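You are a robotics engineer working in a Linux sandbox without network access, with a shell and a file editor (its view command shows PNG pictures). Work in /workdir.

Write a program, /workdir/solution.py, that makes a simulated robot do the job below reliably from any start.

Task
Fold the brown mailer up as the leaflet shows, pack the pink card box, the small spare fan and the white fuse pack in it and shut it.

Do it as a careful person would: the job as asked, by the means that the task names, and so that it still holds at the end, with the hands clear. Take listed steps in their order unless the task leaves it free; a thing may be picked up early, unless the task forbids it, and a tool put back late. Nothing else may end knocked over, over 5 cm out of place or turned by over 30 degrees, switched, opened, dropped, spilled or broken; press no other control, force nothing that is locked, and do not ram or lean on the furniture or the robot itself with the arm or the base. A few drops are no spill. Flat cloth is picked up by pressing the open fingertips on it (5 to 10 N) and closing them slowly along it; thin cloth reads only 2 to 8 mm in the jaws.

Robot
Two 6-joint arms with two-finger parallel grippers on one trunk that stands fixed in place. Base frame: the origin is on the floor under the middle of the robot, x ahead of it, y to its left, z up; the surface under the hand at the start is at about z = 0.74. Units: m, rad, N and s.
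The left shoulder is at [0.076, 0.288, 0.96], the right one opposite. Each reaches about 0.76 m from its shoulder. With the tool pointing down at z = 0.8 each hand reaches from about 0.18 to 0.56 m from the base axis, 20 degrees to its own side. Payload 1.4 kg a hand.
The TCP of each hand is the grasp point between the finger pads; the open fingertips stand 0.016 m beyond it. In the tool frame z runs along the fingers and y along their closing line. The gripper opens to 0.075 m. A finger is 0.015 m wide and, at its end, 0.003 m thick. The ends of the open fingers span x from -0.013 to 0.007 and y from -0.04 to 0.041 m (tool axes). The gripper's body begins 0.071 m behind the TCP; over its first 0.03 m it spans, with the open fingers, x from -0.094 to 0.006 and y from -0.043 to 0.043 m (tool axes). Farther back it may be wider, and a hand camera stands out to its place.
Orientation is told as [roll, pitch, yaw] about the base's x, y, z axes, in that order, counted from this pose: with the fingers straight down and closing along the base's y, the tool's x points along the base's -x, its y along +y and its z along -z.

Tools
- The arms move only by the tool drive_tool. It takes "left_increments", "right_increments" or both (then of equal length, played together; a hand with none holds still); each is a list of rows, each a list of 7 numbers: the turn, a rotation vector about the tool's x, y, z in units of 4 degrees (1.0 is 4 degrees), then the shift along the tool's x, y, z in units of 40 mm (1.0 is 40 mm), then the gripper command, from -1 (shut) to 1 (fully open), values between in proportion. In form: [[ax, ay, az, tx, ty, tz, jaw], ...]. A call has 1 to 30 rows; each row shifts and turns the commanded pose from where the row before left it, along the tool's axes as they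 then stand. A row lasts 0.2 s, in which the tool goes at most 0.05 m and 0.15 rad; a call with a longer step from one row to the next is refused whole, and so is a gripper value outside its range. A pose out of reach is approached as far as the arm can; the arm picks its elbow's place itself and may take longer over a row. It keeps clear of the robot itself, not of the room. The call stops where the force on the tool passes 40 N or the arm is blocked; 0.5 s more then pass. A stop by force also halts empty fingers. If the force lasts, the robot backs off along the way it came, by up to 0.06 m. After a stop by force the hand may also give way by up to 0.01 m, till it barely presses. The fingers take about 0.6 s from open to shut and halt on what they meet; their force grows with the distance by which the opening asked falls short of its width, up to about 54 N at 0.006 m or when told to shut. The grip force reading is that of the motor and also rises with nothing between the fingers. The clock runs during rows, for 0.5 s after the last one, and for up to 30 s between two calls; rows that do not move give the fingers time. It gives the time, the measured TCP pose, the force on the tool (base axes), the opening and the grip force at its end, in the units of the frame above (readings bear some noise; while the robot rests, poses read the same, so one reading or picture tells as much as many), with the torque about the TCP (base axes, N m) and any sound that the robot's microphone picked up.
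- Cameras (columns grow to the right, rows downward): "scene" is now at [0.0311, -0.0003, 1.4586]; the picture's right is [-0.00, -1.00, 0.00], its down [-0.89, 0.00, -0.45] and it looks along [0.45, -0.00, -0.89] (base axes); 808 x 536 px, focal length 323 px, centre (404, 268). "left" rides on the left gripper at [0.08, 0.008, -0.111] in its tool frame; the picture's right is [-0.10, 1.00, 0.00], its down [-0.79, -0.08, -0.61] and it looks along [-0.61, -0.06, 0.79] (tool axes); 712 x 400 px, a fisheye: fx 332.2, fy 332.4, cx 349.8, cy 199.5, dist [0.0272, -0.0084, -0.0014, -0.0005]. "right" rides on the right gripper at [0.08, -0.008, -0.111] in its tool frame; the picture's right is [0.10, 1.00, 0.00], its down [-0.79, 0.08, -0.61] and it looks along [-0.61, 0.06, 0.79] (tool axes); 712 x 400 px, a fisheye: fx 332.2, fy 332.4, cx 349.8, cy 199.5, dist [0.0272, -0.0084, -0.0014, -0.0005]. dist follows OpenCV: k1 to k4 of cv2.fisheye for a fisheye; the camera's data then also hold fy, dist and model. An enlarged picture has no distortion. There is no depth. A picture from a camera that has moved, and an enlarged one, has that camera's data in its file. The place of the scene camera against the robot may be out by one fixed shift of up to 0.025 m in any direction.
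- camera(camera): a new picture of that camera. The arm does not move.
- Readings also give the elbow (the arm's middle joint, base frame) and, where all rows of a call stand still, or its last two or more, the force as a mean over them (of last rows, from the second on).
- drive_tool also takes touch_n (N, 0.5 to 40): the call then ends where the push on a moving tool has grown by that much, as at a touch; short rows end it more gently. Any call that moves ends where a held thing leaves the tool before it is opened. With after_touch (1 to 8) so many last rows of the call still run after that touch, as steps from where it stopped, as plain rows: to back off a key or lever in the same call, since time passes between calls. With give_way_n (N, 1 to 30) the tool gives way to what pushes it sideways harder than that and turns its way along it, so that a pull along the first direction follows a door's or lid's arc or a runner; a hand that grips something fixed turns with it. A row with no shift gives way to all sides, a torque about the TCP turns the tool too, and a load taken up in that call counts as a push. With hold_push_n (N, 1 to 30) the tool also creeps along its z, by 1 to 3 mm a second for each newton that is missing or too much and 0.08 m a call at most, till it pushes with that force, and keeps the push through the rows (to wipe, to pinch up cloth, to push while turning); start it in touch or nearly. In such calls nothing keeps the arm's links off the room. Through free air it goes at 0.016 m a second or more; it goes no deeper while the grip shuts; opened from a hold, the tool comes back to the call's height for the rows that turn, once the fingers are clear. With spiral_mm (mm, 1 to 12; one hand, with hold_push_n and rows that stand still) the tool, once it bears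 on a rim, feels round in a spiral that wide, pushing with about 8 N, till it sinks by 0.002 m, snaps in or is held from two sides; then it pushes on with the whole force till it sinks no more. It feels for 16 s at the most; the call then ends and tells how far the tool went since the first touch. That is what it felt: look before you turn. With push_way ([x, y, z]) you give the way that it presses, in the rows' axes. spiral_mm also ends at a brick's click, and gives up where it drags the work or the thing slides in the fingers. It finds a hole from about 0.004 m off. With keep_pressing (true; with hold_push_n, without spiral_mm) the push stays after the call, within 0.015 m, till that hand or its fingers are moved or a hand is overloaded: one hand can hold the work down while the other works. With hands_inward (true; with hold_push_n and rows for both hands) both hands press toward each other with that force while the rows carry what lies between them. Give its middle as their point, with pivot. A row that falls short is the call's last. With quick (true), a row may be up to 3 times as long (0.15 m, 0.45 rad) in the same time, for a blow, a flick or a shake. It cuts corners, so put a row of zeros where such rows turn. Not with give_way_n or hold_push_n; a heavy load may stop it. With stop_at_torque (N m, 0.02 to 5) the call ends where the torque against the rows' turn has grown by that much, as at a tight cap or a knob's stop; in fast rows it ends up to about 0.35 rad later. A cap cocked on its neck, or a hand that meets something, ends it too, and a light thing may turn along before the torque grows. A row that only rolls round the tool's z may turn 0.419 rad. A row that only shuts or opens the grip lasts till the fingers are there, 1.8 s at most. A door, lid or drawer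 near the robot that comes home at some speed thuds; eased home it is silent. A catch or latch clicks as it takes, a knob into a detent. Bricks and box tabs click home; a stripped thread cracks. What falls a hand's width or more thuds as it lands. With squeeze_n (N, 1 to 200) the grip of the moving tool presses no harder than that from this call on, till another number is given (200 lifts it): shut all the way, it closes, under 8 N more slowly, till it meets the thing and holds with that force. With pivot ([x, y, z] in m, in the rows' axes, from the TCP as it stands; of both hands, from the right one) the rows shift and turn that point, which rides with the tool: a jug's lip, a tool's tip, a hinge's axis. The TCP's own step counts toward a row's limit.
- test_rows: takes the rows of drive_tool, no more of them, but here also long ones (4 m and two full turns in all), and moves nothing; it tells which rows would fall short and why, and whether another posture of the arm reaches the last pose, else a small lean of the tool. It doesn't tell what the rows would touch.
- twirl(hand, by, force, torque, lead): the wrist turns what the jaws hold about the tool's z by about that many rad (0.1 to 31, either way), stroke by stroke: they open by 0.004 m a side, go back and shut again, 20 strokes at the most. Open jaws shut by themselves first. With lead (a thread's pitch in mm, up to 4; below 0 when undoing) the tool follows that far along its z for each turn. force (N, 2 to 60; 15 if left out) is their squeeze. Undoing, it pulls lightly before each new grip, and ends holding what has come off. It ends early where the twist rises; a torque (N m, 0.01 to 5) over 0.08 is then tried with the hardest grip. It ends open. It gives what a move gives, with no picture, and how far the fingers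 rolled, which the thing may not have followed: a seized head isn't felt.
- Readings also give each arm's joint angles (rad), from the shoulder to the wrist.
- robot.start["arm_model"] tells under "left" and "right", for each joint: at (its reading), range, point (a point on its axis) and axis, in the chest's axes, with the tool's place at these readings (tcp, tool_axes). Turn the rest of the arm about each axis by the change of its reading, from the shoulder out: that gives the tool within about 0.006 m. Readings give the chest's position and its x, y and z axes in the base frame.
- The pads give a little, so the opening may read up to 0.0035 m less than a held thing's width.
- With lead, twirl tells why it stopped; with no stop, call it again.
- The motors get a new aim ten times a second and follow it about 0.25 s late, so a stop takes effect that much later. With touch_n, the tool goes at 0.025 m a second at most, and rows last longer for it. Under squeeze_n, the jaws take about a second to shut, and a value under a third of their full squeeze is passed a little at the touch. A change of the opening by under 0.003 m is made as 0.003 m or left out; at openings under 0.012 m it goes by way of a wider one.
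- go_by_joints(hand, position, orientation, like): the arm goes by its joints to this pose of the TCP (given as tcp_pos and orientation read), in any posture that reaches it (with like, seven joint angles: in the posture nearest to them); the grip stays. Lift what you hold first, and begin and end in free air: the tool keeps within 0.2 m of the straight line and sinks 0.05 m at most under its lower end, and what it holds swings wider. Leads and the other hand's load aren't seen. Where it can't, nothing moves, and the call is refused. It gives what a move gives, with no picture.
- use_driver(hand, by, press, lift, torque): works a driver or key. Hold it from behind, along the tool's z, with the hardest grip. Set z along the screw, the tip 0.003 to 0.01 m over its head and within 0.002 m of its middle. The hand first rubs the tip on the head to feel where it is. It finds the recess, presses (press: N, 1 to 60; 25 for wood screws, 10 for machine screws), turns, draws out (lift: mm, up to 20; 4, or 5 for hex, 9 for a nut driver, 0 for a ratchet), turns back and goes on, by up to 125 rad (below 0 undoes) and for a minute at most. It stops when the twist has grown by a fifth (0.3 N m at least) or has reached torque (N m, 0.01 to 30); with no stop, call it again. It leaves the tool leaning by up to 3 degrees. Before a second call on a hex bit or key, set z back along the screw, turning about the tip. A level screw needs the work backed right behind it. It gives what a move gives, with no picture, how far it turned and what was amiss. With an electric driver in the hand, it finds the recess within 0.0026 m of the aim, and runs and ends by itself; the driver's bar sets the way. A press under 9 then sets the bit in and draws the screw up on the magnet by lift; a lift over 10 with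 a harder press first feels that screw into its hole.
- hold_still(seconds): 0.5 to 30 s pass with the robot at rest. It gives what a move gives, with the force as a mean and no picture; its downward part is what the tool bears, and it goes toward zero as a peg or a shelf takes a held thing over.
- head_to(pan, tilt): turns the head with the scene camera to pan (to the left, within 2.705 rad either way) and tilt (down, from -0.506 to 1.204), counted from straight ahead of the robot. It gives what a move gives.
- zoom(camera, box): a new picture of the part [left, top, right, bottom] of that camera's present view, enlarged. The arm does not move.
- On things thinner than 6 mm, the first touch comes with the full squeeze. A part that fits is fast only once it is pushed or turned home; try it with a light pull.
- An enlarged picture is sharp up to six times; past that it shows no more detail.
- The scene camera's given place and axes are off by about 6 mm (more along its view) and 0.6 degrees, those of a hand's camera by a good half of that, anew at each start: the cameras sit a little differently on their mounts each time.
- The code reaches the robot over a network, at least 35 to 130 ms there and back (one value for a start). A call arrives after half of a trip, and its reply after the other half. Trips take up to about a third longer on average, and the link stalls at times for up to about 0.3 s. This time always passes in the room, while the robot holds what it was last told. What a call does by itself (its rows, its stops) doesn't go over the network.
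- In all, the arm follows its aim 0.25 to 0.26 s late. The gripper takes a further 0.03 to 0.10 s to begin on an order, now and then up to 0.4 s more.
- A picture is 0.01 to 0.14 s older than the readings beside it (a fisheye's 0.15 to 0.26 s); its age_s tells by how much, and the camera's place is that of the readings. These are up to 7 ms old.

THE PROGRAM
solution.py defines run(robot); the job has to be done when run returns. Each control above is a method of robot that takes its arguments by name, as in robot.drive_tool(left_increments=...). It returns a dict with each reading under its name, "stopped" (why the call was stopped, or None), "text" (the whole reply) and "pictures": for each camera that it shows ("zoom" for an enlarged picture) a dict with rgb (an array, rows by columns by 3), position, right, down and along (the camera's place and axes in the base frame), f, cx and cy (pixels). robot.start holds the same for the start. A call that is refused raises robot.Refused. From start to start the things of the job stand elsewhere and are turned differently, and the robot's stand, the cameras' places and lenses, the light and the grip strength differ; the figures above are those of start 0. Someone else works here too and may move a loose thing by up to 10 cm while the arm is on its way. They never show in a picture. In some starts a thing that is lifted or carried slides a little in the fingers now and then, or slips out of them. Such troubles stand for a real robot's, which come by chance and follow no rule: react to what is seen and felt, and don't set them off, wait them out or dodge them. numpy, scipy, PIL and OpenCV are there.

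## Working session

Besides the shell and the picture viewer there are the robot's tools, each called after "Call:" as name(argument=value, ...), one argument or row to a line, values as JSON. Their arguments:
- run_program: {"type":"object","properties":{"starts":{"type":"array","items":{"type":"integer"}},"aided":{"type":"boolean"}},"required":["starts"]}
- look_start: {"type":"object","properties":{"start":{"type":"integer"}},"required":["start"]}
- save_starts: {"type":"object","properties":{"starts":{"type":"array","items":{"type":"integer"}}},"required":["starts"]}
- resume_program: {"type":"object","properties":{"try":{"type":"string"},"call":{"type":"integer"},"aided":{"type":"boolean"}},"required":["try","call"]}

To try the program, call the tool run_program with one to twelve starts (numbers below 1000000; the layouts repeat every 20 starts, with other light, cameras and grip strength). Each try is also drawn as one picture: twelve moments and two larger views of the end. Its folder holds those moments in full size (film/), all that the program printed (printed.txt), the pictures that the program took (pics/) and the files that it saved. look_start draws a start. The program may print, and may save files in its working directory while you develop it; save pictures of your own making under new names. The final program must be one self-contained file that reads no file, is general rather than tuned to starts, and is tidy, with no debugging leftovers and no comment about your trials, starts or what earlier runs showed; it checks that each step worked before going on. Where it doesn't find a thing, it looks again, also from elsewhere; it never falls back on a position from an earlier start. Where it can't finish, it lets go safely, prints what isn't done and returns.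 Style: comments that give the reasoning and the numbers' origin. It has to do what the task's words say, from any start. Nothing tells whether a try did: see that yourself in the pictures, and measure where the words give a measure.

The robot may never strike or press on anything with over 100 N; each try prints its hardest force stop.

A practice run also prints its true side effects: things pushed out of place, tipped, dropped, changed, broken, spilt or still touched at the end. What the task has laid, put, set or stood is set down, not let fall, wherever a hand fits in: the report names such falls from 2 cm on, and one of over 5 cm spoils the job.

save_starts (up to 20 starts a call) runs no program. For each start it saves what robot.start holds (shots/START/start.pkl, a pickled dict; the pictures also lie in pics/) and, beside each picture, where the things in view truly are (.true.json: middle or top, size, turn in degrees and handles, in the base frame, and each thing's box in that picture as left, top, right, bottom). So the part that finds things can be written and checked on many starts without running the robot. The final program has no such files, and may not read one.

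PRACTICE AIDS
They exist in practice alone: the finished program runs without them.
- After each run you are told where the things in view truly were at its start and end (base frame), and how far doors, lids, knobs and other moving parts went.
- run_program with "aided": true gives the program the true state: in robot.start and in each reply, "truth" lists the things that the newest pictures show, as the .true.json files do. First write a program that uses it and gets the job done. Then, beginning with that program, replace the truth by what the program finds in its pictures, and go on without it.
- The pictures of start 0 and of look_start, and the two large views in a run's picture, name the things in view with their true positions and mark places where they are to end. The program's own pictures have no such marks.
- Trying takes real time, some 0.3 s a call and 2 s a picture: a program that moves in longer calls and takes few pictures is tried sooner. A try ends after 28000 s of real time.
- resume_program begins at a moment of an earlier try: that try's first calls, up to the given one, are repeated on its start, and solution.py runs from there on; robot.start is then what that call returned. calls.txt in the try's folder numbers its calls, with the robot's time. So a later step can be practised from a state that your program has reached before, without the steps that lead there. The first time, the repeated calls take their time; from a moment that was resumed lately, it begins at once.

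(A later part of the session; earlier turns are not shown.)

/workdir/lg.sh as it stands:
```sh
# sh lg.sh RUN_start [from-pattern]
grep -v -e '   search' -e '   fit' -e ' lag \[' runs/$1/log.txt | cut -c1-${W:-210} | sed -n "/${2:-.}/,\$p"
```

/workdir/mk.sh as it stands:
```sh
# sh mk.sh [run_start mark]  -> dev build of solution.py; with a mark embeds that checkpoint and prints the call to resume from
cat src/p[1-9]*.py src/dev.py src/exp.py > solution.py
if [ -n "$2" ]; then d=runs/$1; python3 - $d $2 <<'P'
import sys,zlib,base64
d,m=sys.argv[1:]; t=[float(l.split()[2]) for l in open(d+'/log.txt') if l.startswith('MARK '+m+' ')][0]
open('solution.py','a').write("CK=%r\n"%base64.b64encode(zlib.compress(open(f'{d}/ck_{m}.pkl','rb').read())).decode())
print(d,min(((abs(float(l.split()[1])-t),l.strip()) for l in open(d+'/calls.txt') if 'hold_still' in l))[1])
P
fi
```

```bash
cd /workdir; python3 t13.py | grep -v -e _g -e card_l; python3 t14.py | cut -c1-200
```

```text
('scene',) 236
  grey_l   [47.55 58.99 72.16] lo 301s:39.09 389s:40.85 232s:41.22 hi 238s:80.07 55s:80.25 370s:83.00 376s:90.37
  grey_rb  [-0.12 -0.01  0.12] lo 333s:-0.23 246s:-0.19 379s:-0.16 hi 307s:0.15 306s:0.15 55s:0.16 327s:0.17
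  blue_l   [ 74.35  90.22 113.51] lo 301s:62.31 232s:67.26 26s:70.79 hi 233s:124.41 238s:126.59 207s:133.80 376s:136.83
  blue_rb  [-0.73 -0.69 -0.66] lo 306s:-0.84 353s:-0.81 202s:-0.80 hi 3s:-0.65 213s:-0.65 300s:-0.65 281s:-0.65
  card_rb  [0.4  0.46 0.48] lo 373s:0.32 353s:0.34 306s:0.34 hi 315s:0.49 333s:0.49 379s:0.49 40s:0.49
  noise    [0.66 1.33 4.52] lo 333s:0.58 314s:0.59 294s:0.59 hi 399s:6.69 252s:6.89 366s:7.90 234s:9.54
  sharp    [2.77 3.1  3.55] lo 235s:2.63 248s:2.67 227s:2.71 hi 250s:3.61 214s:3.62 352s:3.62 224s:3.64
  clip     [0.   0.   0.05] lo 1s:0.00 6s:0.00 9s:0.00 hi 370s:0.08 207s:0.08 325s:0.08 376s:0.14
('left', 'right') 472
  grey_l   [33.88 43.46 56.47] lo 56l:24.24 256l:27.25 311l:28.29 hi 255l:63.02 376r:63.67 201r:64.76 270l:73.86
  grey_rb  [-0.12  0.02  0.14] lo 293r:-0.22 215r:-0.19 394l:-0.17 hi 271l:0.22 55r:0.23 334l:0.23 54r:0.69
  blue_l   [ 77.96  96.65 123.85] lo 279l:67.08 306l:70.15 339l:71.73 hi 376r:144.55 15r:145.95 201r:146.01 213l:150.10
  blue_rb  [-0.74 -0.71 -0.66] lo 54r:-0.87 279l:-0.78 221r:-0.78 hi 382r:-0.62 222r:-0.62 394r:-0.61 229r:-0.60
  card_rb  [0.39 0.43 0.46] lo 351r:0.36 206l:0.36 351l:0.37 hi 379r:0.48 202r:0.48 315l:0.48 379l:0.50
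  noise    [1.34 2.11 3.16] lo 301l:0.96 221l:1.04 358l:1.11 hi 329l:3.39 29r:3.41 300l:3.52 336r:3.56
  sharp    [2.1  2.39 2.71] lo 252l:2.01 334l:2.03 378r:2.03 hi 399r:2.91 271r:2.95 256l:2.96 279r:2.98
  clip     [0.   0.   0.01] lo 0l:0.00 1r:0.00 397r:0.00 hi 374r:0.04 201r:0.05 15r:0.07 213l:0.12
('scene',) 236
  gain     [0.78 0.99 1.25] lo 376s:0.65 207s:0.67 233s:0.71 hi 232s:1.31 361s:1.31 26s:1.34 301s:1.43
  grey     [-0.03 -0.01  0.01] lo 311s:-0.04 0s:-0.03 15s:-0.03 hi 385s:0.04 249s:0.04 202s:0.05 306s:0.06
  blue     [-0.32 -0.32 -0.31] lo 5s:-0.33 216s:-0.33 352s:-0.33 hi 383s:-0.31 333s:-0.31 53s:-0.31 213s:-0.30
  card     [0.18 0.21 0.22] lo 311s:0.17 207s:0.17 376s:0.17 hi 235s:0.23 330s:0.23 45s:0.23 26s:0.23
('left', 'right') 472
  gain     [0.73 0.95 1.19] lo 213l:0.57 15r:0.62 201r:0.62 hi 279l:1.35 280r:1.35 306l:1.39 26r:1.45
  grey     [-0.01  0.01  0.03] lo 273r:-0.03 222r:-0.03 300l:-0.03 hi 54l:0.04 271r:0.04 279l:0.05 54r:0.08
  blue     [-0.32 -0.31 -0.31] lo 2l:-0.33 311l:-0.33 371l:-0.33 hi 328r:-0.30 331r:-0.30 291r:-0.30 229r:-0.30
  card     [0.19 0.21 0.23] lo 15r:0.15 213l:0.16 222r:0.17 hi 306l:0.24 223r:0.24 280r:0.25 26r:0.25
pink 203 [0.45 0.45] 363:0.10/0.10 350:0.10/0.10 326:0.14/0.16 288:0.16/0.15 390:0.20/0.21 270:0.21/0.18 305:0.24/0.26 208:0.26/0.28 376:0.27/0.22 207:0.27/0.33 15:0.28/0.33 243:0.29/0.29 355:0.30/0.3
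black 207 [0.39 0.39] 247:0.04/0.04 318:0.20/0.18 262:0.23/0.20 11:0.25/0.21 372:0.25/0.25 211:0.26/0.25 311:0.26/0.28 238:0.26/0.26 398:0.27/0.27 338:0.27/0.26 331:0.27/0.28 371:0.28/0.27 332:0.28/0.
white 196 [0.49 0.48] 207:0.10/0.10 244:0.10/0.10 6:0.10/0.09 314:0.14/0.14 200:0.16/0.17 320:0.17/0.17 387:0.17/0.17 208:0.17/0.17 347:0.20/0.20 204:0.21/0.22 307:0.22/0.24 296:0.23/0.24 267:0.24/0.2
```

```bash
cd /workdir; grep -c white_balance src/p3_see.py src/p5_cell.py; grep -n 'stuck' src/p6_slide.py; sh mk.sh; python3 -m py_compile solution.py && tail -5 solution.py; ls runs | tail -3; cp -r src old/src_087
```

```text
src/p3_see.py:2
src/p5_cell.py:1
170:                stuck = [hand for hand, tips in paths.items()
172:                if stuck or self.distance_to(poses[k]) > 25 or self.distance_to(poses[-1]) < 4:
179:        return stuck or (riding or list(paths) if self.distance_to(poses[k]) > 25 else [])
def white_balance(p): return _wb(p) if 'rgb' in p else np.ones(3)
def run(robot):
    job = Job(Spy(robot))
    try: job.do()
    except Exception: say(traceback.format_exc())
086_start54
086_start55
086_start56
```

Call:
run_program(
  starts=[54,55,376,207,213,301,234,333,327,235,232,205],
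  aided=true,
)

```text
start 54: the program ran to its end; ended at 1432 s after 511 calls; force stops 0; side effects: none; picture: runs/097_start54/film.png
truly, at the start (base frame, m): brown mailer middle [0.473, 0.036, 0.741], turned -71.0 degrees; pink card box middle [0.447, -0.193, 0.748], turned -81.0 degrees; brown mailer inside top [0.477, 0.037, 0.743], turned -71.0 degrees; small spare fan middle [0.485, 0.354, 0.748], turned 115.0 degrees; white fuse pack middle [0.53, -0.262, 0.748], turned -170.0 degrees; brown mailer left front ear middle [0.361, 0.11, 0.741], turned to -0.0 degrees (shut 90.0, open 0.0); brown mailer right front ear middle [0.432, -0.093, 0.741], turned to -0.0 degrees (shut 90.0, open 0.0); brown mailer front wall middle [0.395, 0.008, 0.741], turned to 0.0 degrees (shut 90.0, open 0.0); brown mailer left outer wall middle [0.433, 0.149, 0.741], turned to -0.0 degrees (shut 90.0, open 0.0); brown mailer left wall top middle [0.422, 0.182, 0.741], turned to -0.0 degrees (shut 90.0, open 0.0); brown mailer left inner wall middle [0.41, 0.214, 0.741], turned to -0.0 degrees (shut 90.0, open 0.0); brown mailer right outer wall middle [0.513, -0.077, 0.741], turned to -0.0 degrees (shut 90.0, open 0.0); brown mailer left back ear middle [0.514, 0.165, 0.741], turned to 0.0 degrees (shut 90.0, open 0.0); brown mailer right wall top middle [0.525, -0.11, 0.741], turned to -0.0 degrees (shut 90.0, open 0.0); brown mailer right inner wall middle [0.536, -0.142, 0.741], turned to -0.0 degrees (shut 90.0, open 0.0); brown mailer back wall middle [0.552, 0.064, 0.741], turned to -0.0 degrees (shut 90.0, open 0.0)
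truly, at the end (base frame, m): small spare fan middle [0.478, 0.041, 0.751], turned -134.0 degrees
truly, parts that move: brown mailer left front ear turns from 90 (shut) to 0 (open) degrees: -0 at the start, -6.6 to 157.4 on the way, 89.5 at the end; brown mailer right front ear turns from 90 (shut) to 0 (open) degrees: -0 at the start, -6.6 to 156.9 on the way, 89.5 at the end; brown mailer front wall turns from 90 (shut) to 0 (open) degrees: 0 at the start, 0 to 138.1 on the way, 89.2 at the end; brown mailer left outer wall turns from 90 (shut) to 0 (open) degrees: -0 at the start, -0 to 90.4 on the way, 89.6 at the end; brown mailer left wall top turns from 90 (shut) to 0 (open) degrees: -0 at the start, -0 to 99.3 on the way, 80.7 at the end; brown mailer left inner wall turns from 90 (shut) to 0 (open) degrees: -0 at the start, -0 to 111.6 on the way, 98.6 at the end; brown mailer right outer wall turns from 90 (shut) to 0 (open) degrees: -0 at the start, -0 to 90.3 on the way, 89.7 at the end; brown mailer left back ear turns from 90 (shut) to 0 (open) degrees: 0 at the start, -29.3 to 151.7 on the way, 89.5 at the end

start 55: the program ran to its end; ended at 1647 s after 601 calls; force stops 0; side effects: none; picture: runs/097_start55/film.png
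truly, at the start (base frame, m): brown mailer middle [0.503, -0.023, 0.741], turned 105.0 degrees; pink card box middle [0.444, -0.353, 0.748], turned -113.0 degrees; brown mailer inside top [0.5, -0.024, 0.743], turned 105.0 degrees; small spare fan middle [0.427, 0.279, 0.748], turned 68.0 degrees; white fuse pack middle [0.409, -0.243, 0.748], turned -173.0 degrees; brown mailer left lid wing middle [0.371, -0.163, 0.741], turned to 0.0 degrees (shut 90.0, open 0.0); brown mailer left back ear middle [0.453, -0.148, 0.741], turned to 0.0 degrees (shut 90.0, open 0.0); brown mailer tuck flap middle [0.27, -0.087, 0.741], turned to -0.0 degrees (shut 90.0, open 0.0); brown mailer lid middle [0.345, -0.067, 0.741], turned to -0.0 degrees (shut 90.0, open 0.0); brown mailer back wall middle [0.423, -0.045, 0.741], turned to -0.0 degrees (shut 90.0, open 0.0); brown mailer right lid wing middle [0.319, 0.03, 0.741], turned to 0.0 degrees (shut 90.0, open 0.0); brown mailer left outer wall middle [0.535, -0.139, 0.741], turned to -0.0 degrees (shut 90.0, open 0.0); brown mailer left wall top middle [0.544, -0.172, 0.741], turned to -0.0 degrees (shut 90.0, open 0.0); brown mailer left inner wall middle [0.553, -0.205, 0.741], turned to -0.0 degrees (shut 90.0, open 0.0); brown mailer right back ear middle [0.396, 0.059, 0.741], turned to 0.0 degrees (shut 90.0, open 0.0); brown mailer right inner wall middle [0.454, 0.159, 0.741], turned to -0.0 degrees (shut 90.0, open 0.0)
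truly, at the end (base frame, m): brown mailer middle [0.456, 0.008, 0.741], turned -135.0 degrees; small spare fan middle [0.483, 0.034, 0.751], turned 135.0 degrees
truly, parts that move: brown mailer left lid wing turns from 90 (shut) to 0 (open) degrees: 0 at the start, -1.2 to 148.9 on the way, 89.1 at the end; brown mailer left back ear turns from 90 (shut) to 0 (open) degrees: 0 at the start, -27.9 to 147.8 on the way, 89.4 at the end; brown mailer tuck flap turns from 90 (shut) to 0 (open) degrees: -0 at the start, -0 to 122.9 on the way, 88.1 at the end; brown mailer lid turns from 90 (shut) to 0 (open) degrees: -0 at the start, -47.2 to 91.5 on the way, 91.5 at the end; brown mailer back wall turns from 90 (shut) to 0 (open) degrees: -0 at the start, -0 to 138.6 on the way, 91.2 at the end; brown mailer right lid wing turns from 90 (shut) to 0 (open) degrees: 0 at the start, -0.1 to 149.1 on the way, 89.1 at the end; brown mailer left outer wall turns from 90 (shut) to 0 (open) degrees: -0 at the start, -0 to 90.4 on the way, 89.6 at the end; brown mailer left wall top turns from 90 (shut) to 0 (open) degrees: -0 at the start, -0 to 99.4 on the way, 80.7 at the end

start 376: the program ran to its end; ended at 1388 s after 506 calls; force stops 0; side effects: none; picture: runs/097_start376/film.png
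truly, at the start (base frame, m): brown mailer middle [0.477, 0.015, 0.741], turned -111.0 degrees; pink card box middle [0.579, -0.493, 0.748], turned -32.0 degrees; brown mailer inside top [0.481, 0.014, 0.743], turned -111.0 degrees; small spare fan middle [0.49, 0.289, 0.748], turned -99.0 degrees; white fuse pack middle [0.424, -0.379, 0.748], turned -107.0 degrees; brown mailer front wall middle [0.4, 0.046, 0.741], turned to 0.0 degrees (shut 90.0, open 0.0); brown mailer right inner wall middle [0.408, -0.16, 0.741], turned to -0.0 degrees (shut 90.0, open 0.0); brown mailer right wall top middle [0.42, -0.129, 0.741], turned to -0.0 degrees (shut 90.0, open 0.0); brown mailer right front ear middle [0.362, -0.055, 0.741], turned to -0.0 degrees (shut 90.0, open 0.0); brown mailer left front ear middle [0.44, 0.145, 0.741], turned to -0.0 degrees (shut 90.0, open 0.0); brown mailer right outer wall middle [0.433, -0.096, 0.741], turned to -0.0 degrees (shut 90.0, open 0.0); brown mailer right back ear middle [0.513, -0.115, 0.741], turned to 0.0 degrees (shut 90.0, open 0.0); brown mailer left outer wall middle [0.521, 0.127, 0.741], turned to -0.0 degrees (shut 90.0, open 0.0); brown mailer left wall top middle [0.534, 0.159, 0.741], turned to -0.0 degrees (shut 90.0, open 0.0); brown mailer back wall middle [0.554, -0.015, 0.741], turned to -0.0 degrees (shut 90.0, open 0.0); brown mailer left inner wall middle [0.546, 0.191, 0.741], turned to -0.0 degrees (shut 90.0, open 0.0)
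truly, at the end (base frame, m): small spare fan middle [0.493, 0.042, 0.751], turned -44.0 degrees
truly, parts that move: brown mailer front wall turns from 90 (shut) to 0 (open) degrees: 0 at the start, 0 to 137.5 on the way, 89.2 at the end; brown mailer right inner wall turns from 90 (shut) to 0 (open) degrees: -0 at the start, -0 to 111.1 on the way, 100.3 at the end; brown mailer right wall top turns from 90 (shut) to 0 (open) degrees: -0 at the start, -0 to 91.9 on the way, 78.9 at the end; brown mailer right front ear turns from 90 (shut) to 0 (open) degrees: -0 at the start, -5.4 to 154.2 on the way, 89.5 at the end; brown mailer left front ear turns from 90 (shut) to 0 (open) degrees: -0 at the start, -5.4 to 152.2 on the way, 89.5 at the end; brown mailer right outer wall turns from 90 (shut) to 0 (open) degrees: -0 at the start, -0 to 90.3 on the way, 89.7 at the end; brown mailer right back ear turns from 90 (shut) to 0 (open) degrees: 0 at the start, -29 to 140.9 on the way, 89.5 at the end; brown mailer left outer wall turns from 90 (shut) to 0 (open) degrees: -0 at the start, -0 to 90.4 on the way, 89.6 at the end

start 207: the program ran to its end; ended at 1499 s after 558 calls; force stops 0; side effects: none; picture: runs/097_start207/film.png
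truly, at the start (base frame, m): brown mailer middle [0.471, -0.017, 0.741], turned -84.0 degrees; pink card box middle [0.396, -0.326, 0.748], turned 34.0 degrees; brown mailer inside top [0.475, -0.017, 0.743], turned -84.0 degrees; small spare fan middle [0.555, 0.193, 0.748], turned 56.0 degrees; white fuse pack middle [0.508, -0.331, 0.748], turned 91.0 degrees; brown mailer left front ear middle [0.379, 0.082, 0.741], turned to -0.0 degrees (shut 90.0, open 0.0); brown mailer left outer wall middle [0.459, 0.102, 0.741], turned to -0.0 degrees (shut 90.0, open 0.0); brown mailer left wall top middle [0.455, 0.137, 0.741], turned to -0.0 degrees (shut 90.0, open 0.0); brown mailer front wall middle [0.389, -0.026, 0.741], turned to 0.0 degrees (shut 90.0, open 0.0); brown mailer left inner wall middle [0.451, 0.171, 0.741], turned to -0.0 degrees (shut 90.0, open 0.0); brown mailer right front ear middle [0.401, -0.132, 0.741], turned to -0.0 degrees (shut 90.0, open 0.0); brown mailer left back ear middle [0.541, 0.098, 0.741], turned to 0.0 degrees (shut 90.0, open 0.0); brown mailer right inner wall middle [0.49, -0.205, 0.741], turned to -0.0 degrees (shut 90.0, open 0.0); brown mailer right wall top middle [0.487, -0.171, 0.741], turned to -0.0 degrees (shut 90.0, open 0.0); brown mailer right outer wall middle [0.483, -0.136, 0.741], turned to -0.0 degrees (shut 90.0, open 0.0); brown mailer back wall middle [0.554, -0.008, 0.741], turned to -0.0 degrees (shut 90.0, open 0.0)
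truly, at the end (base frame, m): brown mailer middle [0.453, 0.005, 0.741], turned -136.0 degrees; small spare fan middle [0.481, 0.032, 0.751], turned -136.0 degrees
truly, parts that move: brown mailer left front ear turns from 90 (shut) to 0 (open) degrees: -0 at the start, -5.9 to 156.8 on the way, 89.5 at the end; brown mailer left outer wall turns from 90 (shut) to 0 (open) degrees: -0 at the start, -0 to 90.4 on the way, 89.6 at the end; brown mailer left wall top turns from 90 (shut) to 0 (open) degrees: -0 at the start, -0 to 99.1 on the way, 81.2 at the end; brown mailer front wall turns from 90 (shut) to 0 (open) degrees: 0 at the start, 0 to 137.8 on the way, 89.2 at the end; brown mailer left inner wall turns from 90 (shut) to 0 (open) degrees: -0 at the start, -0 to 110.2 on the way, 98.1 at the end; brown mailer right front ear turns from 90 (shut) to 0 (open) degrees: -0 at the start, -5.9 to 155.6 on the way, 89.5 at the end; brown mailer left back ear turns from 90 (shut) to 0 (open) degrees: 0 at the start, -30.9 to 140.2 on the way, 89.4 at the end; brown mailer right inner wall turns from 90 (shut) to 0 (open) degrees: -0 at the start, -0 to 111 on the way, 98.4 at the end

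start 213: the program ran to its end; ended at 1424 s after 520 calls; force stops 0; side effects: none; picture: runs/097_start213/film.png
truly, at the start (base frame, m): brown mailer middle [0.462, 0.12, 0.741], turned -54.0 degrees; pink card box middle [0.534, -0.304, 0.748], turned -148.0 degrees; brown mailer inside top [0.465, 0.123, 0.743], turned -54.0 degrees; small spare fan middle [0.424, 0.35, 0.748], turned 7.0 degrees; white fuse pack middle [0.563, -0.18, 0.748], turned 31.0 degrees; brown mailer left wall top middle [0.371, 0.246, 0.741], turned to -0.0 degrees (shut 90.0, open 0.0); brown mailer left front ear middle [0.333, 0.16, 0.741], turned to -0.0 degrees (shut 90.0, open 0.0); brown mailer left outer wall middle [0.391, 0.218, 0.741], turned to -0.0 degrees (shut 90.0, open 0.0); brown mailer left inner wall middle [0.351, 0.273, 0.741], turned to -0.0 degrees (shut 90.0, open 0.0); brown mailer left back ear middle [0.465, 0.255, 0.741], turned to 0.0 degrees (shut 90.0, open 0.0); brown mailer right front ear middle [0.459, -0.014, 0.741], turned to -0.0 degrees (shut 90.0, open 0.0); brown mailer front wall middle [0.395, 0.072, 0.741], turned to 0.0 degrees (shut 90.0, open 0.0); brown mailer back wall middle [0.529, 0.169, 0.741], turned to -0.0 degrees (shut 90.0, open 0.0); brown mailer left lid wing middle [0.536, 0.298, 0.741], turned to 0.0 degrees (shut 90.0, open 0.0); brown mailer right outer wall middle [0.532, 0.023, 0.741], turned to -0.0 degrees (shut 90.0, open 0.0); brown mailer right wall top middle [0.553, -0.005, 0.741], turned to -0.0 degrees (shut 90.0, open 0.0)
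truly, at the end (base frame, m): brown mailer middle [0.452, 0.009, 0.741], turned -135.0 degrees; small spare fan middle [0.483, 0.04, 0.751], turned 136.0 degrees
truly, parts that move: brown mailer left wall top turns from 90 (shut) to 0 (open) degrees: -0 at the start, -0 to 99.3 on the way, 80.6 at the end; brown mailer left front ear turns from 90 (shut) to 0 (open) degrees: -0 at the start, -7.8 to 153.8 on the way, 89.5 at the end; brown mailer left outer wall turns from 90 (shut) to 0 (open) degrees: -0 at the start, -0 to 90.4 on the way, 89.6 at the end; brown mailer left inner wall turns from 90 (shut) to 0 (open) degrees: -0 at the start, -0 to 110.2 on the way, 98.6 at the end; brown mailer left back ear turns from 90 (shut) to 0 (open) degrees: 0 at the start, -53.9 to 142 on the way, 89.4 at the end; brown mailer right front ear turns from 90 (shut) to 0 (open) degrees: -0 at the start, -7.8 to 155.2 on the way, 89.5 at the end; brown mailer front wall turns from 90 (shut) to 0 (open) degrees: 0 at the start, 0 to 138.7 on the way, 89.2 at the end; brown mailer back wall turns from 90 (shut) to 0 (open) degrees: -0 at the start, -0 to 147.2 on the way, 91.2 at the end

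start 301: the program ran to its end; ended at 1621 s after 596 calls; force stops 0; side effects: none; picture: runs/097_start301/film.png
truly, at the start (base frame, m): brown mailer middle [0.552, -0.088, 0.741], turned 70.0 degrees; pink card box middle [0.397, -0.379, 0.748], turned -32.0 degrees; brown mailer inside top [0.548, -0.087, 0.743], turned 70.0 degrees; small spare fan middle [0.401, 0.22, 0.748], turned -72.0 degrees; white fuse pack middle [0.638, -0.361, 0.748], turned -39.0 degrees; brown mailer tuck flap middle [0.324, -0.007, 0.741], turned to -0.0 degrees (shut 90.0, open 0.0); brown mailer lid middle [0.397, -0.033, 0.741], turned to -0.0 degrees (shut 90.0, open 0.0); brown mailer right lid wing middle [0.431, 0.061, 0.741], turned to 0.0 degrees (shut 90.0, open 0.0); brown mailer left lid wing middle [0.364, -0.127, 0.741], turned to 0.0 degrees (shut 90.0, open 0.0); brown mailer back wall middle [0.474, -0.06, 0.741], turned to -0.0 degrees (shut 90.0, open 0.0); brown mailer left back ear middle [0.439, -0.162, 0.741], turned to 0.0 degrees (shut 90.0, open 0.0); brown mailer right back ear middle [0.511, 0.041, 0.741], turned to 0.0 degrees (shut 90.0, open 0.0); brown mailer left inner wall middle [0.489, -0.266, 0.741], turned to -0.0 degrees (shut 90.0, open 0.0); brown mailer left wall top middle [0.501, -0.234, 0.741], turned to -0.0 degrees (shut 90.0, open 0.0); brown mailer left outer wall middle [0.512, -0.201, 0.741], turned to -0.0 degrees (shut 90.0, open 0.0); brown mailer right outer wall middle [0.592, 0.025, 0.741], turned to -0.0 degrees (shut 90.0, open 0.0)
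truly, at the end (base frame, m): brown mailer middle [0.45, 0.007, 0.741], turned -136.0 degrees; small spare fan middle [0.483, 0.036, 0.751], turned 46.0 degrees
truly, parts that move: brown mailer tuck flap turns from 90 (shut) to 0 (open) degrees: -0 at the start, -0 to 123.2 on the way, 88.1 at the end; brown mailer lid turns from 90 (shut) to 0 (open) degrees: -0 at the start, -57.4 to 91.5 on the way, 91.5 at the end; brown mailer right lid wing turns from 90 (shut) to 0 (open) degrees: 0 at the start, 0 to 145.6 on the way, 89.1 at the end; brown mailer left lid wing turns from 90 (shut) to 0 (open) degrees: 0 at the start, -1.2 to 147.1 on the way, 89.1 at the end; brown mailer back wall turns from 90 (shut) to 0 (open) degrees: -0 at the start, -0.1 to 147.8 on the way, 91.2 at the end; brown mailer left back ear turns from 90 (shut) to 0 (open) degrees: 0 at the start, -63.2 to 151.6 on the way, 89.5 at the end; brown mailer right back ear turns from 90 (shut) to 0 (open) degrees: 0 at the start, -63.2 to 136.4 on the way, 89.4 at the end; brown mailer left inner wall turns from 90 (shut) to 0 (open) degrees: -0 at the start, -1.5 to 110.4 on the way, 98.5 at the end

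start 234: the program ran to its end; ended at 1374 s after 505 calls; force stops 0; side effects: none; picture: runs/097_start234/film.png
truly, at the start (base frame, m): brown mailer middle [0.473, 0.036, 0.741], turned -71.0 degrees; pink card box middle [0.447, -0.193, 0.748], turned -81.0 degrees; brown mailer inside top [0.477, 0.037, 0.743], turned -71.0 degrees; small spare fan middle [0.485, 0.354, 0.748], turned 115.0 degrees; white fuse pack middle [0.53, -0.262, 0.748], turned -170.0 degrees; brown mailer left front ear middle [0.361, 0.11, 0.741], turned to -0.0 degrees (shut 90.0, open 0.0); brown mailer front wall middle [0.395, 0.008, 0.741], turned to 0.0 degrees (shut 90.0, open 0.0); brown mailer left outer wall middle [0.433, 0.149, 0.741], turned to -0.0 degrees (shut 90.0, open 0.0); brown mailer left wall top middle [0.422, 0.182, 0.741], turned to -0.0 degrees (shut 90.0, open 0.0); brown mailer left inner wall middle [0.41, 0.214, 0.741], turned to -0.0 degrees (shut 90.0, open 0.0); brown mailer right front ear middle [0.432, -0.093, 0.741], turned to -0.0 degrees (shut 90.0, open 0.0); brown mailer left back ear middle [0.514, 0.165, 0.741], turned to 0.0 degrees (shut 90.0, open 0.0); brown mailer back wall middle [0.552, 0.064, 0.741], turned to -0.0 degrees (shut 90.0, open 0.0); brown mailer right outer wall middle [0.513, -0.077, 0.741], turned to -0.0 degrees (shut 90.0, open 0.0); brown mailer right wall top middle [0.525, -0.11, 0.741], turned to -0.0 degrees (shut 90.0, open 0.0); brown mailer left lid wing middle [0.595, 0.185, 0.741], turned to 0.0 degrees (shut 90.0, open 0.0)
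truly, at the end (base frame, m): brown mailer middle [0.45, 0.012, 0.741], turned -136.0 degrees; small spare fan middle [0.481, 0.038, 0.751], turned -136.0 degrees
truly, parts that move: brown mailer left front ear turns from 90 (shut) to 0 (open) degrees: -0 at the start, -6.5 to 152.2 on the way, 89.5 at the end; brown mailer front wall turns from 90 (shut) to 0 (open) degrees: 0 at the start, 0 to 138.1 on the way, 89.2 at the end; brown mailer left outer wall turns from 90 (shut) to 0 (open) degrees: -0 at the start, -0 to 90.4 on the way, 89.6 at the end; brown mailer left wall top turns from 90 (shut) to 0 (open) degrees: -0 at the start, -0 to 99.3 on the way, 81.6 at the end; brown mailer left inner wall turns from 90 (shut) to 0 (open) degrees: -0 at the start, -0 to 109 on the way, 97.7 at the end; brown mailer right front ear turns from 90 (shut) to 0 (open) degrees: -0 at the start, -6.5 to 158.4 on the way, 89.5 at the end; brown mailer left back ear turns from 90 (shut) to 0 (open) degrees: 0 at the start, -37.4 to 151.4 on the way, 89.4 at the end; brown mailer back wall turns from 90 (shut) to 0 (open) degrees: -0 at the start, -0 to 146.3 on the way, 91.2 at the end

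start 333: the program ran to its end; ended at 1429 s after 518 calls; force stops 0; side effects: none; picture: runs/097_start333/film.png
truly, at the start (base frame, m): brown mailer middle [0.462, 0.12, 0.741], turned -54.0 degrees; pink card box middle [0.534, -0.304, 0.748], turned -148.0 degrees; brown mailer inside top [0.465, 0.123, 0.743], turned -54.0 degrees; small spare fan middle [0.424, 0.35, 0.748], turned 7.0 degrees; white fuse pack middle [0.563, -0.18, 0.748], turned 31.0 degrees; brown mailer left front ear middle [0.333, 0.16, 0.741], turned to -0.0 degrees (shut 90.0, open 0.0); brown mailer left outer wall middle [0.391, 0.218, 0.741], turned to -0.0 degrees (shut 90.0, open 0.0); brown mailer left wall top middle [0.371, 0.246, 0.741], turned to -0.0 degrees (shut 90.0, open 0.0); brown mailer right front ear middle [0.459, -0.014, 0.741], turned to -0.0 degrees (shut 90.0, open 0.0); brown mailer left inner wall middle [0.351, 0.273, 0.741], turned to -0.0 degrees (shut 90.0, open 0.0); brown mailer front wall middle [0.395, 0.072, 0.741], turned to 0.0 degrees (shut 90.0, open 0.0); brown mailer left back ear middle [0.465, 0.255, 0.741], turned to 0.0 degrees (shut 90.0, open 0.0); brown mailer right outer wall middle [0.532, 0.023, 0.741], turned to -0.0 degrees (shut 90.0, open 0.0); brown mailer right wall top middle [0.553, -0.005, 0.741], turned to -0.0 degrees (shut 90.0, open 0.0); brown mailer back wall middle [0.529, 0.169, 0.741], turned to -0.0 degrees (shut 90.0, open 0.0); brown mailer right inner wall middle [0.573, -0.032, 0.741], turned to -0.0 degrees (shut 90.0, open 0.0)
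truly, at the end (base frame, m): brown mailer middle [0.458, 0.006, 0.741], turned -136.0 degrees; small spare fan middle [0.487, 0.033, 0.751], turned 135.0 degrees
truly, parts that move: brown mailer left front ear turns from 90 (shut) to 0 (open) degrees: -0 at the start, -6.9 to 155.6 on the way, 89.5 at the end; brown mailer left outer wall turns from 90 (shut) to 0 (open) degrees: -0 at the start, -0 to 90.4 on the way, 89.6 at the end; brown mailer left wall top turns from 90 (shut) to 0 (open) degrees: -0 at the start, -0 to 98.8 on the way, 80.7 at the end; brown mailer right front ear turns from 90 (shut) to 0 (open) degrees: -0 at the start, -6.9 to 152.3 on the way, 89.5 at the end; brown mailer left inner wall turns from 90 (shut) to 0 (open) degrees: -0 at the start, -0 to 110.8 on the way, 98.6 at the end; brown mailer front wall turns from 90 (shut) to 0 (open) degrees: 0 at the start, 0 to 138.2 on the way, 89.2 at the end; brown mailer left back ear turns from 90 (shut) to 0 (open) degrees: 0 at the start, -51.3 to 149.3 on the way, 89.5 at the end; brown mailer right outer wall turns from 90 (shut) to 0 (open) degrees: -0 at the start, -0 to 90.4 on the way, 89.6 at the end

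start 327: the program ran to its end; ended at 1393 s after 525 calls; force stops 0; side effects: none; picture: runs/097_start327/film.png
truly, at the start (base frame, m): brown mailer middle [0.471, -0.017, 0.741], turned -84.0 degrees; pink card box middle [0.396, -0.326, 0.748], turned 34.0 degrees; brown mailer inside top [0.475, -0.017, 0.743], turned -84.0 degrees; small spare fan middle [0.555, 0.193, 0.748], turned 56.0 degrees; white fuse pack middle [0.508, -0.331, 0.748], turned 91.0 degrees; brown mailer left front ear middle [0.379, 0.082, 0.741], turned to -0.0 degrees (shut 90.0, open 0.0); brown mailer front wall middle [0.389, -0.026, 0.741], turned to 0.0 degrees (shut 90.0, open 0.0); brown mailer left outer wall middle [0.459, 0.102, 0.741], turned to -0.0 degrees (shut 90.0, open 0.0); brown mailer left wall top middle [0.455, 0.137, 0.741], turned to -0.0 degrees (shut 90.0, open 0.0); brown mailer left inner wall middle [0.451, 0.171, 0.741], turned to -0.0 degrees (shut 90.0, open 0.0); brown mailer right front ear middle [0.401, -0.132, 0.741], turned to -0.0 degrees (shut 90.0, open 0.0); brown mailer left back ear middle [0.541, 0.098, 0.741], turned to 0.0 degrees (shut 90.0, open 0.0); brown mailer back wall middle [0.554, -0.008, 0.741], turned to -0.0 degrees (shut 90.0, open 0.0); brown mailer right outer wall middle [0.483, -0.136, 0.741], turned to -0.0 degrees (shut 90.0, open 0.0); brown mailer right wall top middle [0.487, -0.171, 0.741], turned to -0.0 degrees (shut 90.0, open 0.0); brown mailer right back ear middle [0.563, -0.116, 0.741], turned to 0.0 degrees (shut 90.0, open 0.0)
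truly, at the end (base frame, m): brown mailer middle [0.452, 0.005, 0.741], turned -136.0 degrees; small spare fan middle [0.484, 0.036, 0.751], turned -135.0 degrees
truly, parts that move: brown mailer left front ear turns from 90 (shut) to 0 (open) degrees: -0 at the start, -5.4 to 148.6 on the way, 89.5 at the end; brown mailer front wall turns from 90 (shut) to 0 (open) degrees: 0 at the start, 0 to 137.5 on the way, 89.2 at the end; brown mailer left outer wall turns from 90 (shut) to 0 (open) degrees: -0 at the start, -0 to 90.4 on the way, 89.6 at the end; brown mailer left wall top turns from 90 (shut) to 0 (open) degrees: -0 at the start, -0 to 99.4 on the way, 80.6 at the end; brown mailer left inner wall turns from 90 (shut) to 0 (open) degrees: -0 at the start, -0 to 110.5 on the way, 98.7 at the end; brown mailer right front ear turns from 90 (shut) to 0 (open) degrees: -0 at the start, -5.4 to 155.9 on the way, 89.5 at the end; brown mailer left back ear turns from 90 (shut) to 0 (open) degrees: 0 at the start, -65 to 146 on the way, 89.5 at the end; brown mailer back wall turns from 90 (shut) to 0 (open) degrees: -0 at the start, -0.1 to 146.1 on the way, 91.2 at the end

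start 235: the program ran to its end; ended at 1745 s after 631 calls; force stops 0; side effects: none; picture: runs/097_start235/film.png
truly, at the start (base frame, m): brown mailer middle [0.503, -0.023, 0.741], turned 105.0 degrees; pink card box middle [0.444, -0.353, 0.748], turned -113.0 degrees; brown mailer inside top [0.5, -0.024, 0.743], turned 105.0 degrees; small spare fan middle [0.427, 0.279, 0.748], turned 68.0 degrees; white fuse pack middle [0.409, -0.243, 0.748], turned -173.0 degrees; brown mailer right lid wing middle [0.319, 0.03, 0.741], turned to 0.0 degrees (shut 90.0, open 0.0); brown mailer right back ear middle [0.396, 0.059, 0.741], turned to 0.0 degrees (shut 90.0, open 0.0); brown mailer right inner wall middle [0.454, 0.159, 0.741], turned to -0.0 degrees (shut 90.0, open 0.0); brown mailer right wall top middle [0.463, 0.126, 0.741], turned to -0.0 degrees (shut 90.0, open 0.0); brown mailer right outer wall middle [0.472, 0.093, 0.741], turned to -0.0 degrees (shut 90.0, open 0.0); brown mailer lid middle [0.345, -0.067, 0.741], turned to -0.0 degrees (shut 90.0, open 0.0); brown mailer back wall middle [0.423, -0.045, 0.741], turned to -0.0 degrees (shut 90.0, open 0.0); brown mailer tuck flap middle [0.27, -0.087, 0.741], turned to -0.0 degrees (shut 90.0, open 0.0); brown mailer right front ear middle [0.554, 0.102, 0.741], turned to -0.0 degrees (shut 90.0, open 0.0); brown mailer left lid wing middle [0.371, -0.163, 0.741], turned to 0.0 degrees (shut 90.0, open 0.0); brown mailer front wall middle [0.583, -0.001, 0.741], turned to 0.0 degrees (shut 90.0, open 0.0)
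truly, at the end (base frame, m): brown mailer middle [0.454, 0.007, 0.741], turned -137.0 degrees; pink card box middle [0.447, 0.001, 0.751], turned 135.0 degrees; small spare fan middle [0.483, 0.037, 0.751], turned 133.0 degrees
truly, parts that move: brown mailer right lid wing turns from 90 (shut) to 0 (open) degrees: 0 at the start, -1.7 to 147.9 on the way, 89.1 at the end; brown mailer right back ear turns from 90 (shut) to 0 (open) degrees: 0 at the start, -57 to 143.1 on the way, 89.4 at the end; brown mailer right inner wall turns from 90 (shut) to 0 (open) degrees: -0 at the start, -0 to 108.8 on the way, 97.2 at the end; brown mailer right wall top turns from 90 (shut) to 0 (open) degrees: -0 at the start, -0 to 98.8 on the way, 82.1 at the end; brown mailer right outer wall turns from 90 (shut) to 0 (open) degrees: -0 at the start, -0.1 to 90.4 on the way, 89.6 at the end; brown mailer lid turns from 90 (shut) to 0 (open) degrees: -0 at the start, -56.2 to 91.5 on the way, 91.4 at the end; brown mailer back wall turns from 90 (shut) to 0 (open) degrees: -0 at the start, -0.1 to 147.5 on the way, 91.2 at the end; brown mailer tuck flap turns from 90 (shut) to 0 (open) degrees: -0 at the start, -0 to 126 on the way, 88.2 at the end

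start 232: the program ran to its end; ended at 1791 s after 696 calls; force stops 0; side effects: none; picture: runs/097_start232/film.png
truly, at the start (base frame, m): brown mailer middle [0.495, -0.156, 0.741], turned 31.0 degrees; pink card box middle [0.505, -0.424, 0.748], turned 88.0 degrees; brown mailer inside top [0.493, -0.153, 0.743], turned 31.0 degrees; small spare fan middle [0.351, 0.165, 0.748], turned -77.0 degrees; white fuse pack middle [0.404, -0.495, 0.748], turned 62.0 degrees; brown mailer left lid wing middle [0.324, -0.068, 0.741], turned to 0.0 degrees (shut 90.0, open 0.0); brown mailer tuck flap middle [0.369, 0.051, 0.741], turned to -0.0 degrees (shut 90.0, open 0.0); brown mailer lid middle [0.41, -0.016, 0.741], turned to -0.0 degrees (shut 90.0, open 0.0); brown mailer left back ear middle [0.361, -0.142, 0.741], turned to 0.0 degrees (shut 90.0, open 0.0); brown mailer back wall middle [0.452, -0.085, 0.741], turned to -0.0 degrees (shut 90.0, open 0.0); brown mailer right lid wing middle [0.495, 0.036, 0.741], turned to 0.0 degrees (shut 90.0, open 0.0); brown mailer left outer wall middle [0.392, -0.218, 0.741], turned to -0.0 degrees (shut 90.0, open 0.0); brown mailer left wall top middle [0.363, -0.237, 0.741], turned to -0.0 degrees (shut 90.0, open 0.0); brown mailer left inner wall middle [0.334, -0.254, 0.741], turned to -0.0 degrees (shut 90.0, open 0.0); brown mailer right back ear middle [0.545, -0.031, 0.741], turned to 0.0 degrees (shut 90.0, open 0.0); brown mailer left front ear middle [0.445, -0.282, 0.741], turned to -0.0 degrees (shut 90.0, open 0.0)
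truly, at the end (base frame, m): brown mailer middle [0.45, 0.011, 0.741], turned -137.0 degrees; small spare fan middle [0.482, 0.04, 0.751], turned 43.0 degrees
truly, parts that move: brown mailer left lid wing turns from 90 (shut) to 0 (open) degrees: 0 at the start, -1.4 to 143.7 on the way, 89 at the end; brown mailer tuck flap turns from 90 (shut) to 0 (open) degrees: -0 at the start, -0 to 129.4 on the way, 88.1 at the end; brown mailer lid turns from 90 (shut) to 0 (open) degrees: -0 at the start, -58 to 91.5 on the way, 91.4 at the end; brown mailer left back ear turns from 90 (shut) to 0 (open) degrees: 0 at the start, -63.5 to 148.2 on the way, 89.5 at the end; brown mailer back wall turns from 90 (shut) to 0 (open) degrees: -0 at the start, -0 to 106.2 on the way, 91.2 at the end; brown mailer right lid wing turns from 90 (shut) to 0 (open) degrees: 0 at the start, 0 to 149.3 on the way, 89.1 at the end; brown mailer left outer wall turns from 90 (shut) to 0 (open) degrees: -0 at the start, -0 to 90.4 on the way, 89.6 at the end; brown mailer left wall top turns from 90 (shut) to 0 (open) degrees: -0 at the start, -0 to 99.3 on the way, 89.3 at the end

start 205: the program ran to its end; ended at 1435 s after 511 calls; force stops 0; side effects: none; picture: runs/097_start205/film.png
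truly, at the start (base frame, m): brown mailer middle [0.531, 0.004, 0.741], turned 63.0 degrees; pink card box middle [0.449, -0.449, 0.748], turned 75.0 degrees; brown mailer inside top [0.528, 0.006, 0.743], turned 63.0 degrees; small spare fan middle [0.471, 0.259, 0.748], turned -20.0 degrees; white fuse pack middle [0.481, -0.349, 0.748], turned 32.0 degrees; brown mailer tuck flap middle [0.315, 0.113, 0.741], turned to -0.0 degrees (shut 90.0, open 0.0); brown mailer left lid wing middle [0.34, -0.011, 0.741], turned to 0.0 degrees (shut 90.0, open 0.0); brown mailer lid middle [0.385, 0.078, 0.741], turned to -0.0 degrees (shut 90.0, open 0.0); brown mailer left inner wall middle [0.446, -0.164, 0.741], turned to -0.0 degrees (shut 90.0, open 0.0); brown mailer left back ear middle [0.41, -0.055, 0.741], turned to 0.0 degrees (shut 90.0, open 0.0); brown mailer left wall top middle [0.462, -0.134, 0.741], turned to -0.0 degrees (shut 90.0, open 0.0); brown mailer left outer wall middle [0.477, -0.103, 0.741], turned to -0.0 degrees (shut 90.0, open 0.0); brown mailer back wall middle [0.457, 0.042, 0.741], turned to -0.0 degrees (shut 90.0, open 0.0); brown mailer right lid wing middle [0.43, 0.167, 0.741], turned to 0.0 degrees (shut 90.0, open 0.0); brown mailer right back ear middle [0.507, 0.137, 0.741], turned to 0.0 degrees (shut 90.0, open 0.0); brown mailer left front ear middle [0.556, -0.129, 0.741], turned to -0.0 degrees (shut 90.0, open 0.0)
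truly, at the end (base frame, m): brown mailer middle [0.471, -0.057, 0.741], turned -80.0 degrees; pink card box middle [0.449, -0.449, 0.748], turned 75.0 degrees; brown mailer inside top [0.475, -0.057, 0.743], turned -80.0 degrees; small spare fan middle [0.418, 0.356, 0.748], turned -90.0 degrees; white fuse pack middle [0.481, -0.349, 0.748], turned 32.0 degrees; brown mailer right front ear middle [0.457, -0.146, 0.772], turned to 89.4 degrees (shut 90.0, open 0.0); brown mailer left inner wall middle [0.439, 0.122, 0.763], turned to 0.1 degrees (shut 90.0, open 0.0); brown mailer right wall top middle [0.486, -0.141, 0.805], turned to 79.8 degrees (shut 90.0, open 0.0)
truly, parts that move: brown mailer tuck flap turns from 90 (shut) to 0 (open) degrees: -0 at the start, -0 to 0.1 on the way, 0 at the end; brown mailer left lid wing turns from 90 (shut) to 0 (open) degrees: 0 at the start, 0 to 27 on the way, 27 at the end; brown mailer lid turns from 90 (shut) to 0 (open) degrees: -0 at the start, -50.8 to 3.2 on the way, -23 at the end; brown mailer left inner wall turns from 90 (shut) to 0 (open) degrees: -0 at the start, -0.6 to 13.9 on the way, 0.1 at the end; brown mailer left back ear turns from 90 (shut) to 0 (open) degrees: 0 at the start, -36.2 to 147.1 on the way, 84.8 at the end; brown mailer left wall top turns from 90 (shut) to 0 (open) degrees: -0 at the start, -0 to 37.5 on the way, 37.5 at the end; brown mailer left outer wall turns from 90 (shut) to 0 (open) degrees: -0 at the start, -0 to 3.3 on the way, 3.1 at the end; brown mailer back wall turns from 90 (shut) to 0 (open) degrees: -0 at the start, -0.2 to 146.1 on the way, 89.1 at the end
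Stopped (the side flap does not stay up). Not done: fold the left side, pack the pink card box, pack the small spare fan, pack the white fuse pack, fold the right wing, fold the left wing, bend the tuck, shut the lid
```

```bash
cd /workdir; W=190 sh lg.sh 097_start205 '== 6' | head -60; for d in runs/097*; do echo $d $(grep -c TROUBLE $d/log.txt) $(grep pressed $d/log.txt | tail -1 | cut -c1-70); grep TROUBLE $d/log.txt | cut -c1-90 | head -4; done
```

```text
== 6 fold the left side
   seen #95 wrong0 n198 x=459(-14.7) y=39(-3.2) yaw=-102(-1.5)
   seen #96 wrong0 n118 x=459(-14.8) y=38(-3.7) yaw=-102(-1.5)
918 pinched wall r[85,-2,27] g8.6 F[-2,2,-3] 
934 carried r[85,0,29] g8.6 F[0,1,-1] x=477 y=-56 yaw=-80 back=88
   held [459.4 -61.7 -80.6]
   seen #97 wrong34 n200 x=462(-14.8) y=-60(-3.9) yaw=-81(-0.8) back=91(+2.1) lid=-23(-4.1)
956 back_earL top l[60,31,21] g0.0 F[-1,1,-2] x=475 y=-58 beL=147
   seen #98 wrong33 n213 x=459(-15.7) y=-62(-4.3) yaw=-81(-1.1) beL=85(-0.1) back=89(+0.8) lid=-19(-0.4)
994 front_earL top l[59,-37,29] g0.0 F[-2,2,-2] x=484 y=-75 yaw=-83 beL=85 feL=-3
   seen #99 wrong238 n183 x=467(-15.6) y=-79(-3.7) yaw=-84(-1.0) feL=88(+77.3) back=91(+3.1) lid=-25(-1.0)
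MARK earsL 1014.1
   seen #100 wrong1149 n129 x=461(-14.8) y=-76(-5.3) yaw=-84(-1.3) outerL=1(-2.5) back=90(+1.7) lid=-20(+4.1)
1048 flap x=476 y=-71 wingL=27 lid=-24 topL=34 outerL=3 feL=11
1048 TROUBLE the side flap does not stay up l[-541,-189,210] g0.0 F[2,-3,1] r[84,-5,23] g8.6 F[-1,2,-10] 
['attempt:2090', '<lambda>:2068', 'fold_side:1742', 'raise_flap:1646']
   seen #101 wrong1280 n153 x=461(-15.6) y=-76(-3.3) yaw=-83(-0.3)
   seen #102 wrong1275 n141 x=461(-15.7) y=-76(-3.2) yaw=-83(-0.4)
1071 pinched wall r[85,1,30] g8.6 F[-1,2,0] x=478
1073 carried r[85,0,30] g8.6 F[0,0,-2] x=476 y=-56 yaw=-80
   held [460.7 -60.1 -80.7]
   seen #103 wrong1352 n140 x=460(-15.9) y=-60(-3.6) yaw=-81(-0.9) back=91(+2.4) lid=-23(+0.2)
MARK earsL 1076.5
   seen #104 wrong891 n125 x=456(-15.9) y=-60(-3.6) yaw=-80(-0.5) outerL=16(+13.1) back=91(+2.4) lid=-23(+0.8)
1110 flap x=472 topL=36
1110 TROUBLE the side flap does not stay up l[-537,-149,211] g0.0 F[-1,0,2] r[84,-2,25] g8.6 F[-2,2,-12] 
['attempt:2090', '<lambda>:2068', 'fold_side:1742', 'raise_flap:1646']
   seen #105 wrong829 n162 x=457(-15.2) y=-60(-3.8) yaw=-80(+0.2)
   seen #106 wrong924 n127 x=456(-15.8) y=-60(-3.7) yaw=-80(-0.5)
1134 pinched wall r[86,3,32] g8.6 F[-1,2,-1] 
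1135 carried r[85,0,31] g8.6 F[0,0,-2] x=475
   held [461.3 -59.9 -81.1]
   seen #107 wrong914 n113 x=459(-15.7) y=-60(-3.8) yaw=-81(-1.0) back=91(+2.4) lid=-22(+1.2)
MARK earsL 1138.9
   seen #108 wrong894 n117 x=457(-15.7) y=-60(-4.1) yaw=-81(-0.3) outerL=13(+9.6) back=91(+2.7) lid=-23(+0.5)
1173 flap x=473
1173 TROUBLE the side flap does not stay up l[-534,-159,211] g0.0 F[0,-1,1] r[85,0,27] g8.6 F[-1,2,-11] 
['attempt:2090', '<lambda>:2068', 'fold_side:1742', 'raise_flap:1646']
   seen #109 wrong846 n145 x=458(-15.2) y=-60(-3.8) yaw=-80(-0.5)
   seen #110 wrong830 n126 x=457(-15.8) y=-60(-3.7) yaw=-81(-1.1)
1196 pinched wall r[84,3,30] g8.6 F[-2,3,0] y=-53
1198 carried r[85,0,30] g8.6 F[0,0,-2] y=-55
   held [459.6 -59.6 -81. ]
   seen #111 wrong830 n119 x=457(-15.6) y=-59(-3.8) yaw=-81(-0.9) back=91(+2.7) lid=-23(-0.1)
MARK earsL 1201.5
   seen #112 wrong905 n116 x=454(-15.8) y=-59(-3.6) yaw=-81(-1.2) outerL=12(+8.8) back=92(+2.8) lid=-23(+0.6)
1235 flap x=470
1235 TROUBLE the side flap does not stay up l[-534,-156,209] g0.0 F[-1,-1,2] r[84,0,26] g8.6 F[-1,1,-12] 
['attempt:2090', '<lambda>:2068', 'fold_side:1742', 'raise_flap:1646']
   seen #113 wrong886 n140 x=457(-14.8) y=-58(-3.9) yaw=-80(+0.6)
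   seen #114 wrong825 n123 x=457(-15.5) y=-58(-3.9) yaw=-81(-0.1)
1259 pinched wall r[86,2,30] g8.6 F[1,2,-2] x=472 y=-53
1260 carried r[85,0,30] g8.6 F[0,2,-1] y=-57
   held [459.1 -61.9 -80.8]
   seen #115 wrong870 n127 x=457(-16.1) y=-60(-3.5) yaw=-81(-0.7) back=91(+2.3) lid=-22(+0.9)
MARK earsL 1264.0
   seen #116 wrong1037 n128 x=453(-15.6) y=-63(-3.5) yaw=-80(-0.5) outerL=10(+6.8) back=92(+2.6) lid=-22(+0.9)
1298 flap x=469 y=-59
1298 TROUBLE the side flap does not stay up l[-537,-145,211] g0.0 F[0,0,2] r[84,-1,26] g8.6 F[-2,0,-12] 
['attempt:2090', '<lambda>:2068', 'fold_side:1742', 'raise_flap:1646']
runs/097_start205 7
1048 TROUBLE the side flap does not stay up l[-541,-189,210] g0.0 F[2,-3,1] r[84,-5,23] g8
1110 TROUBLE the side flap does not stay up l[-537,-149,211] g0.0 F[-1,0,2] r[84,-2,25] g8
1173 TROUBLE the side flap does not stay up l[-534,-159,211] g0.0 F[0,-1,1] r[85,0,27] g8.
1235 TROUBLE the side flap does not stay up l[-534,-156,209] g0.0 F[-1,-1,2] r[84,0,26] g8
runs/097_start207 1 1475 pressed r[17,-12,63] g58.3 F[2,-1,-8] lid=91 tuck=88
331 TROUBLE the small spare fan is not in the jaws l[-201,103,31] g0.0 F[0,0,1] r[427,-303
runs/097_start213 0 1400 pressed r[17,-13,63] g57.8 F[-2,0,-8] front=89 lid=91 tuck=88
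runs/097_start232 2 1766 pressed r[16,-7,64] g58.7 F[0,-2,-9] tuck=88 lid=91
226 TROUBLE the blank was moved during the calibration l[36,640,210] g75.0 F[0,0,0] r[-408
1360 TROUBLE the pink card box is not in the jaws l[-419,-250,211] g26.2 F[0,-2,-1] r[402,
runs/097_start234 0 1350 pressed r[16,-14,63] g57.6 F[1,-1,-8] x=450 lid=91 tuck=88
runs/097_start235 0 1720 pressed r[16,-3,63] g57.6 F[1,-1,-8] lid=91 tuck=88 front=89
runs/097_start301 1 1597 pressed r[16,-13,63] g58.2 F[-3,0,-10] tuck=88 lid=92 front=89
1257 TROUBLE stopped in row 9 (right hand): the held thing left the tool l[-487,-258,208] 
runs/097_start327 1 1370 pressed r[18,-8,63] g58.2 F[0,0,-8] lid=91 tuck=88
981 TROUBLE the pink card box is not in the jaws l[-492,-254,210] g26.4 F[1,-2,0] r[333,-5
runs/097_start333 0 1405 pressed r[16,-7,63] g58.5 F[3,0,-8] lid=91 tuck=88
runs/097_start376 0 1364 pressed r[16,-13,62] g57.8 F[-1,-1,-7] front=89 lid=91 tuck=88
runs/097_start54 0 1407 pressed r[17,-12,63] g57.8 F[1,0,-8] lid=91 tuck=88
runs/097_start55 1 1623 pressed r[17,-12,62] g57.8 F[-3,0,-8] tuck=88 lid=92 front=89
381 TROUBLE an arm came too near the robot itself l[134,-58,0] g0.0 F[1,2,1] r[-142,100,-1
```

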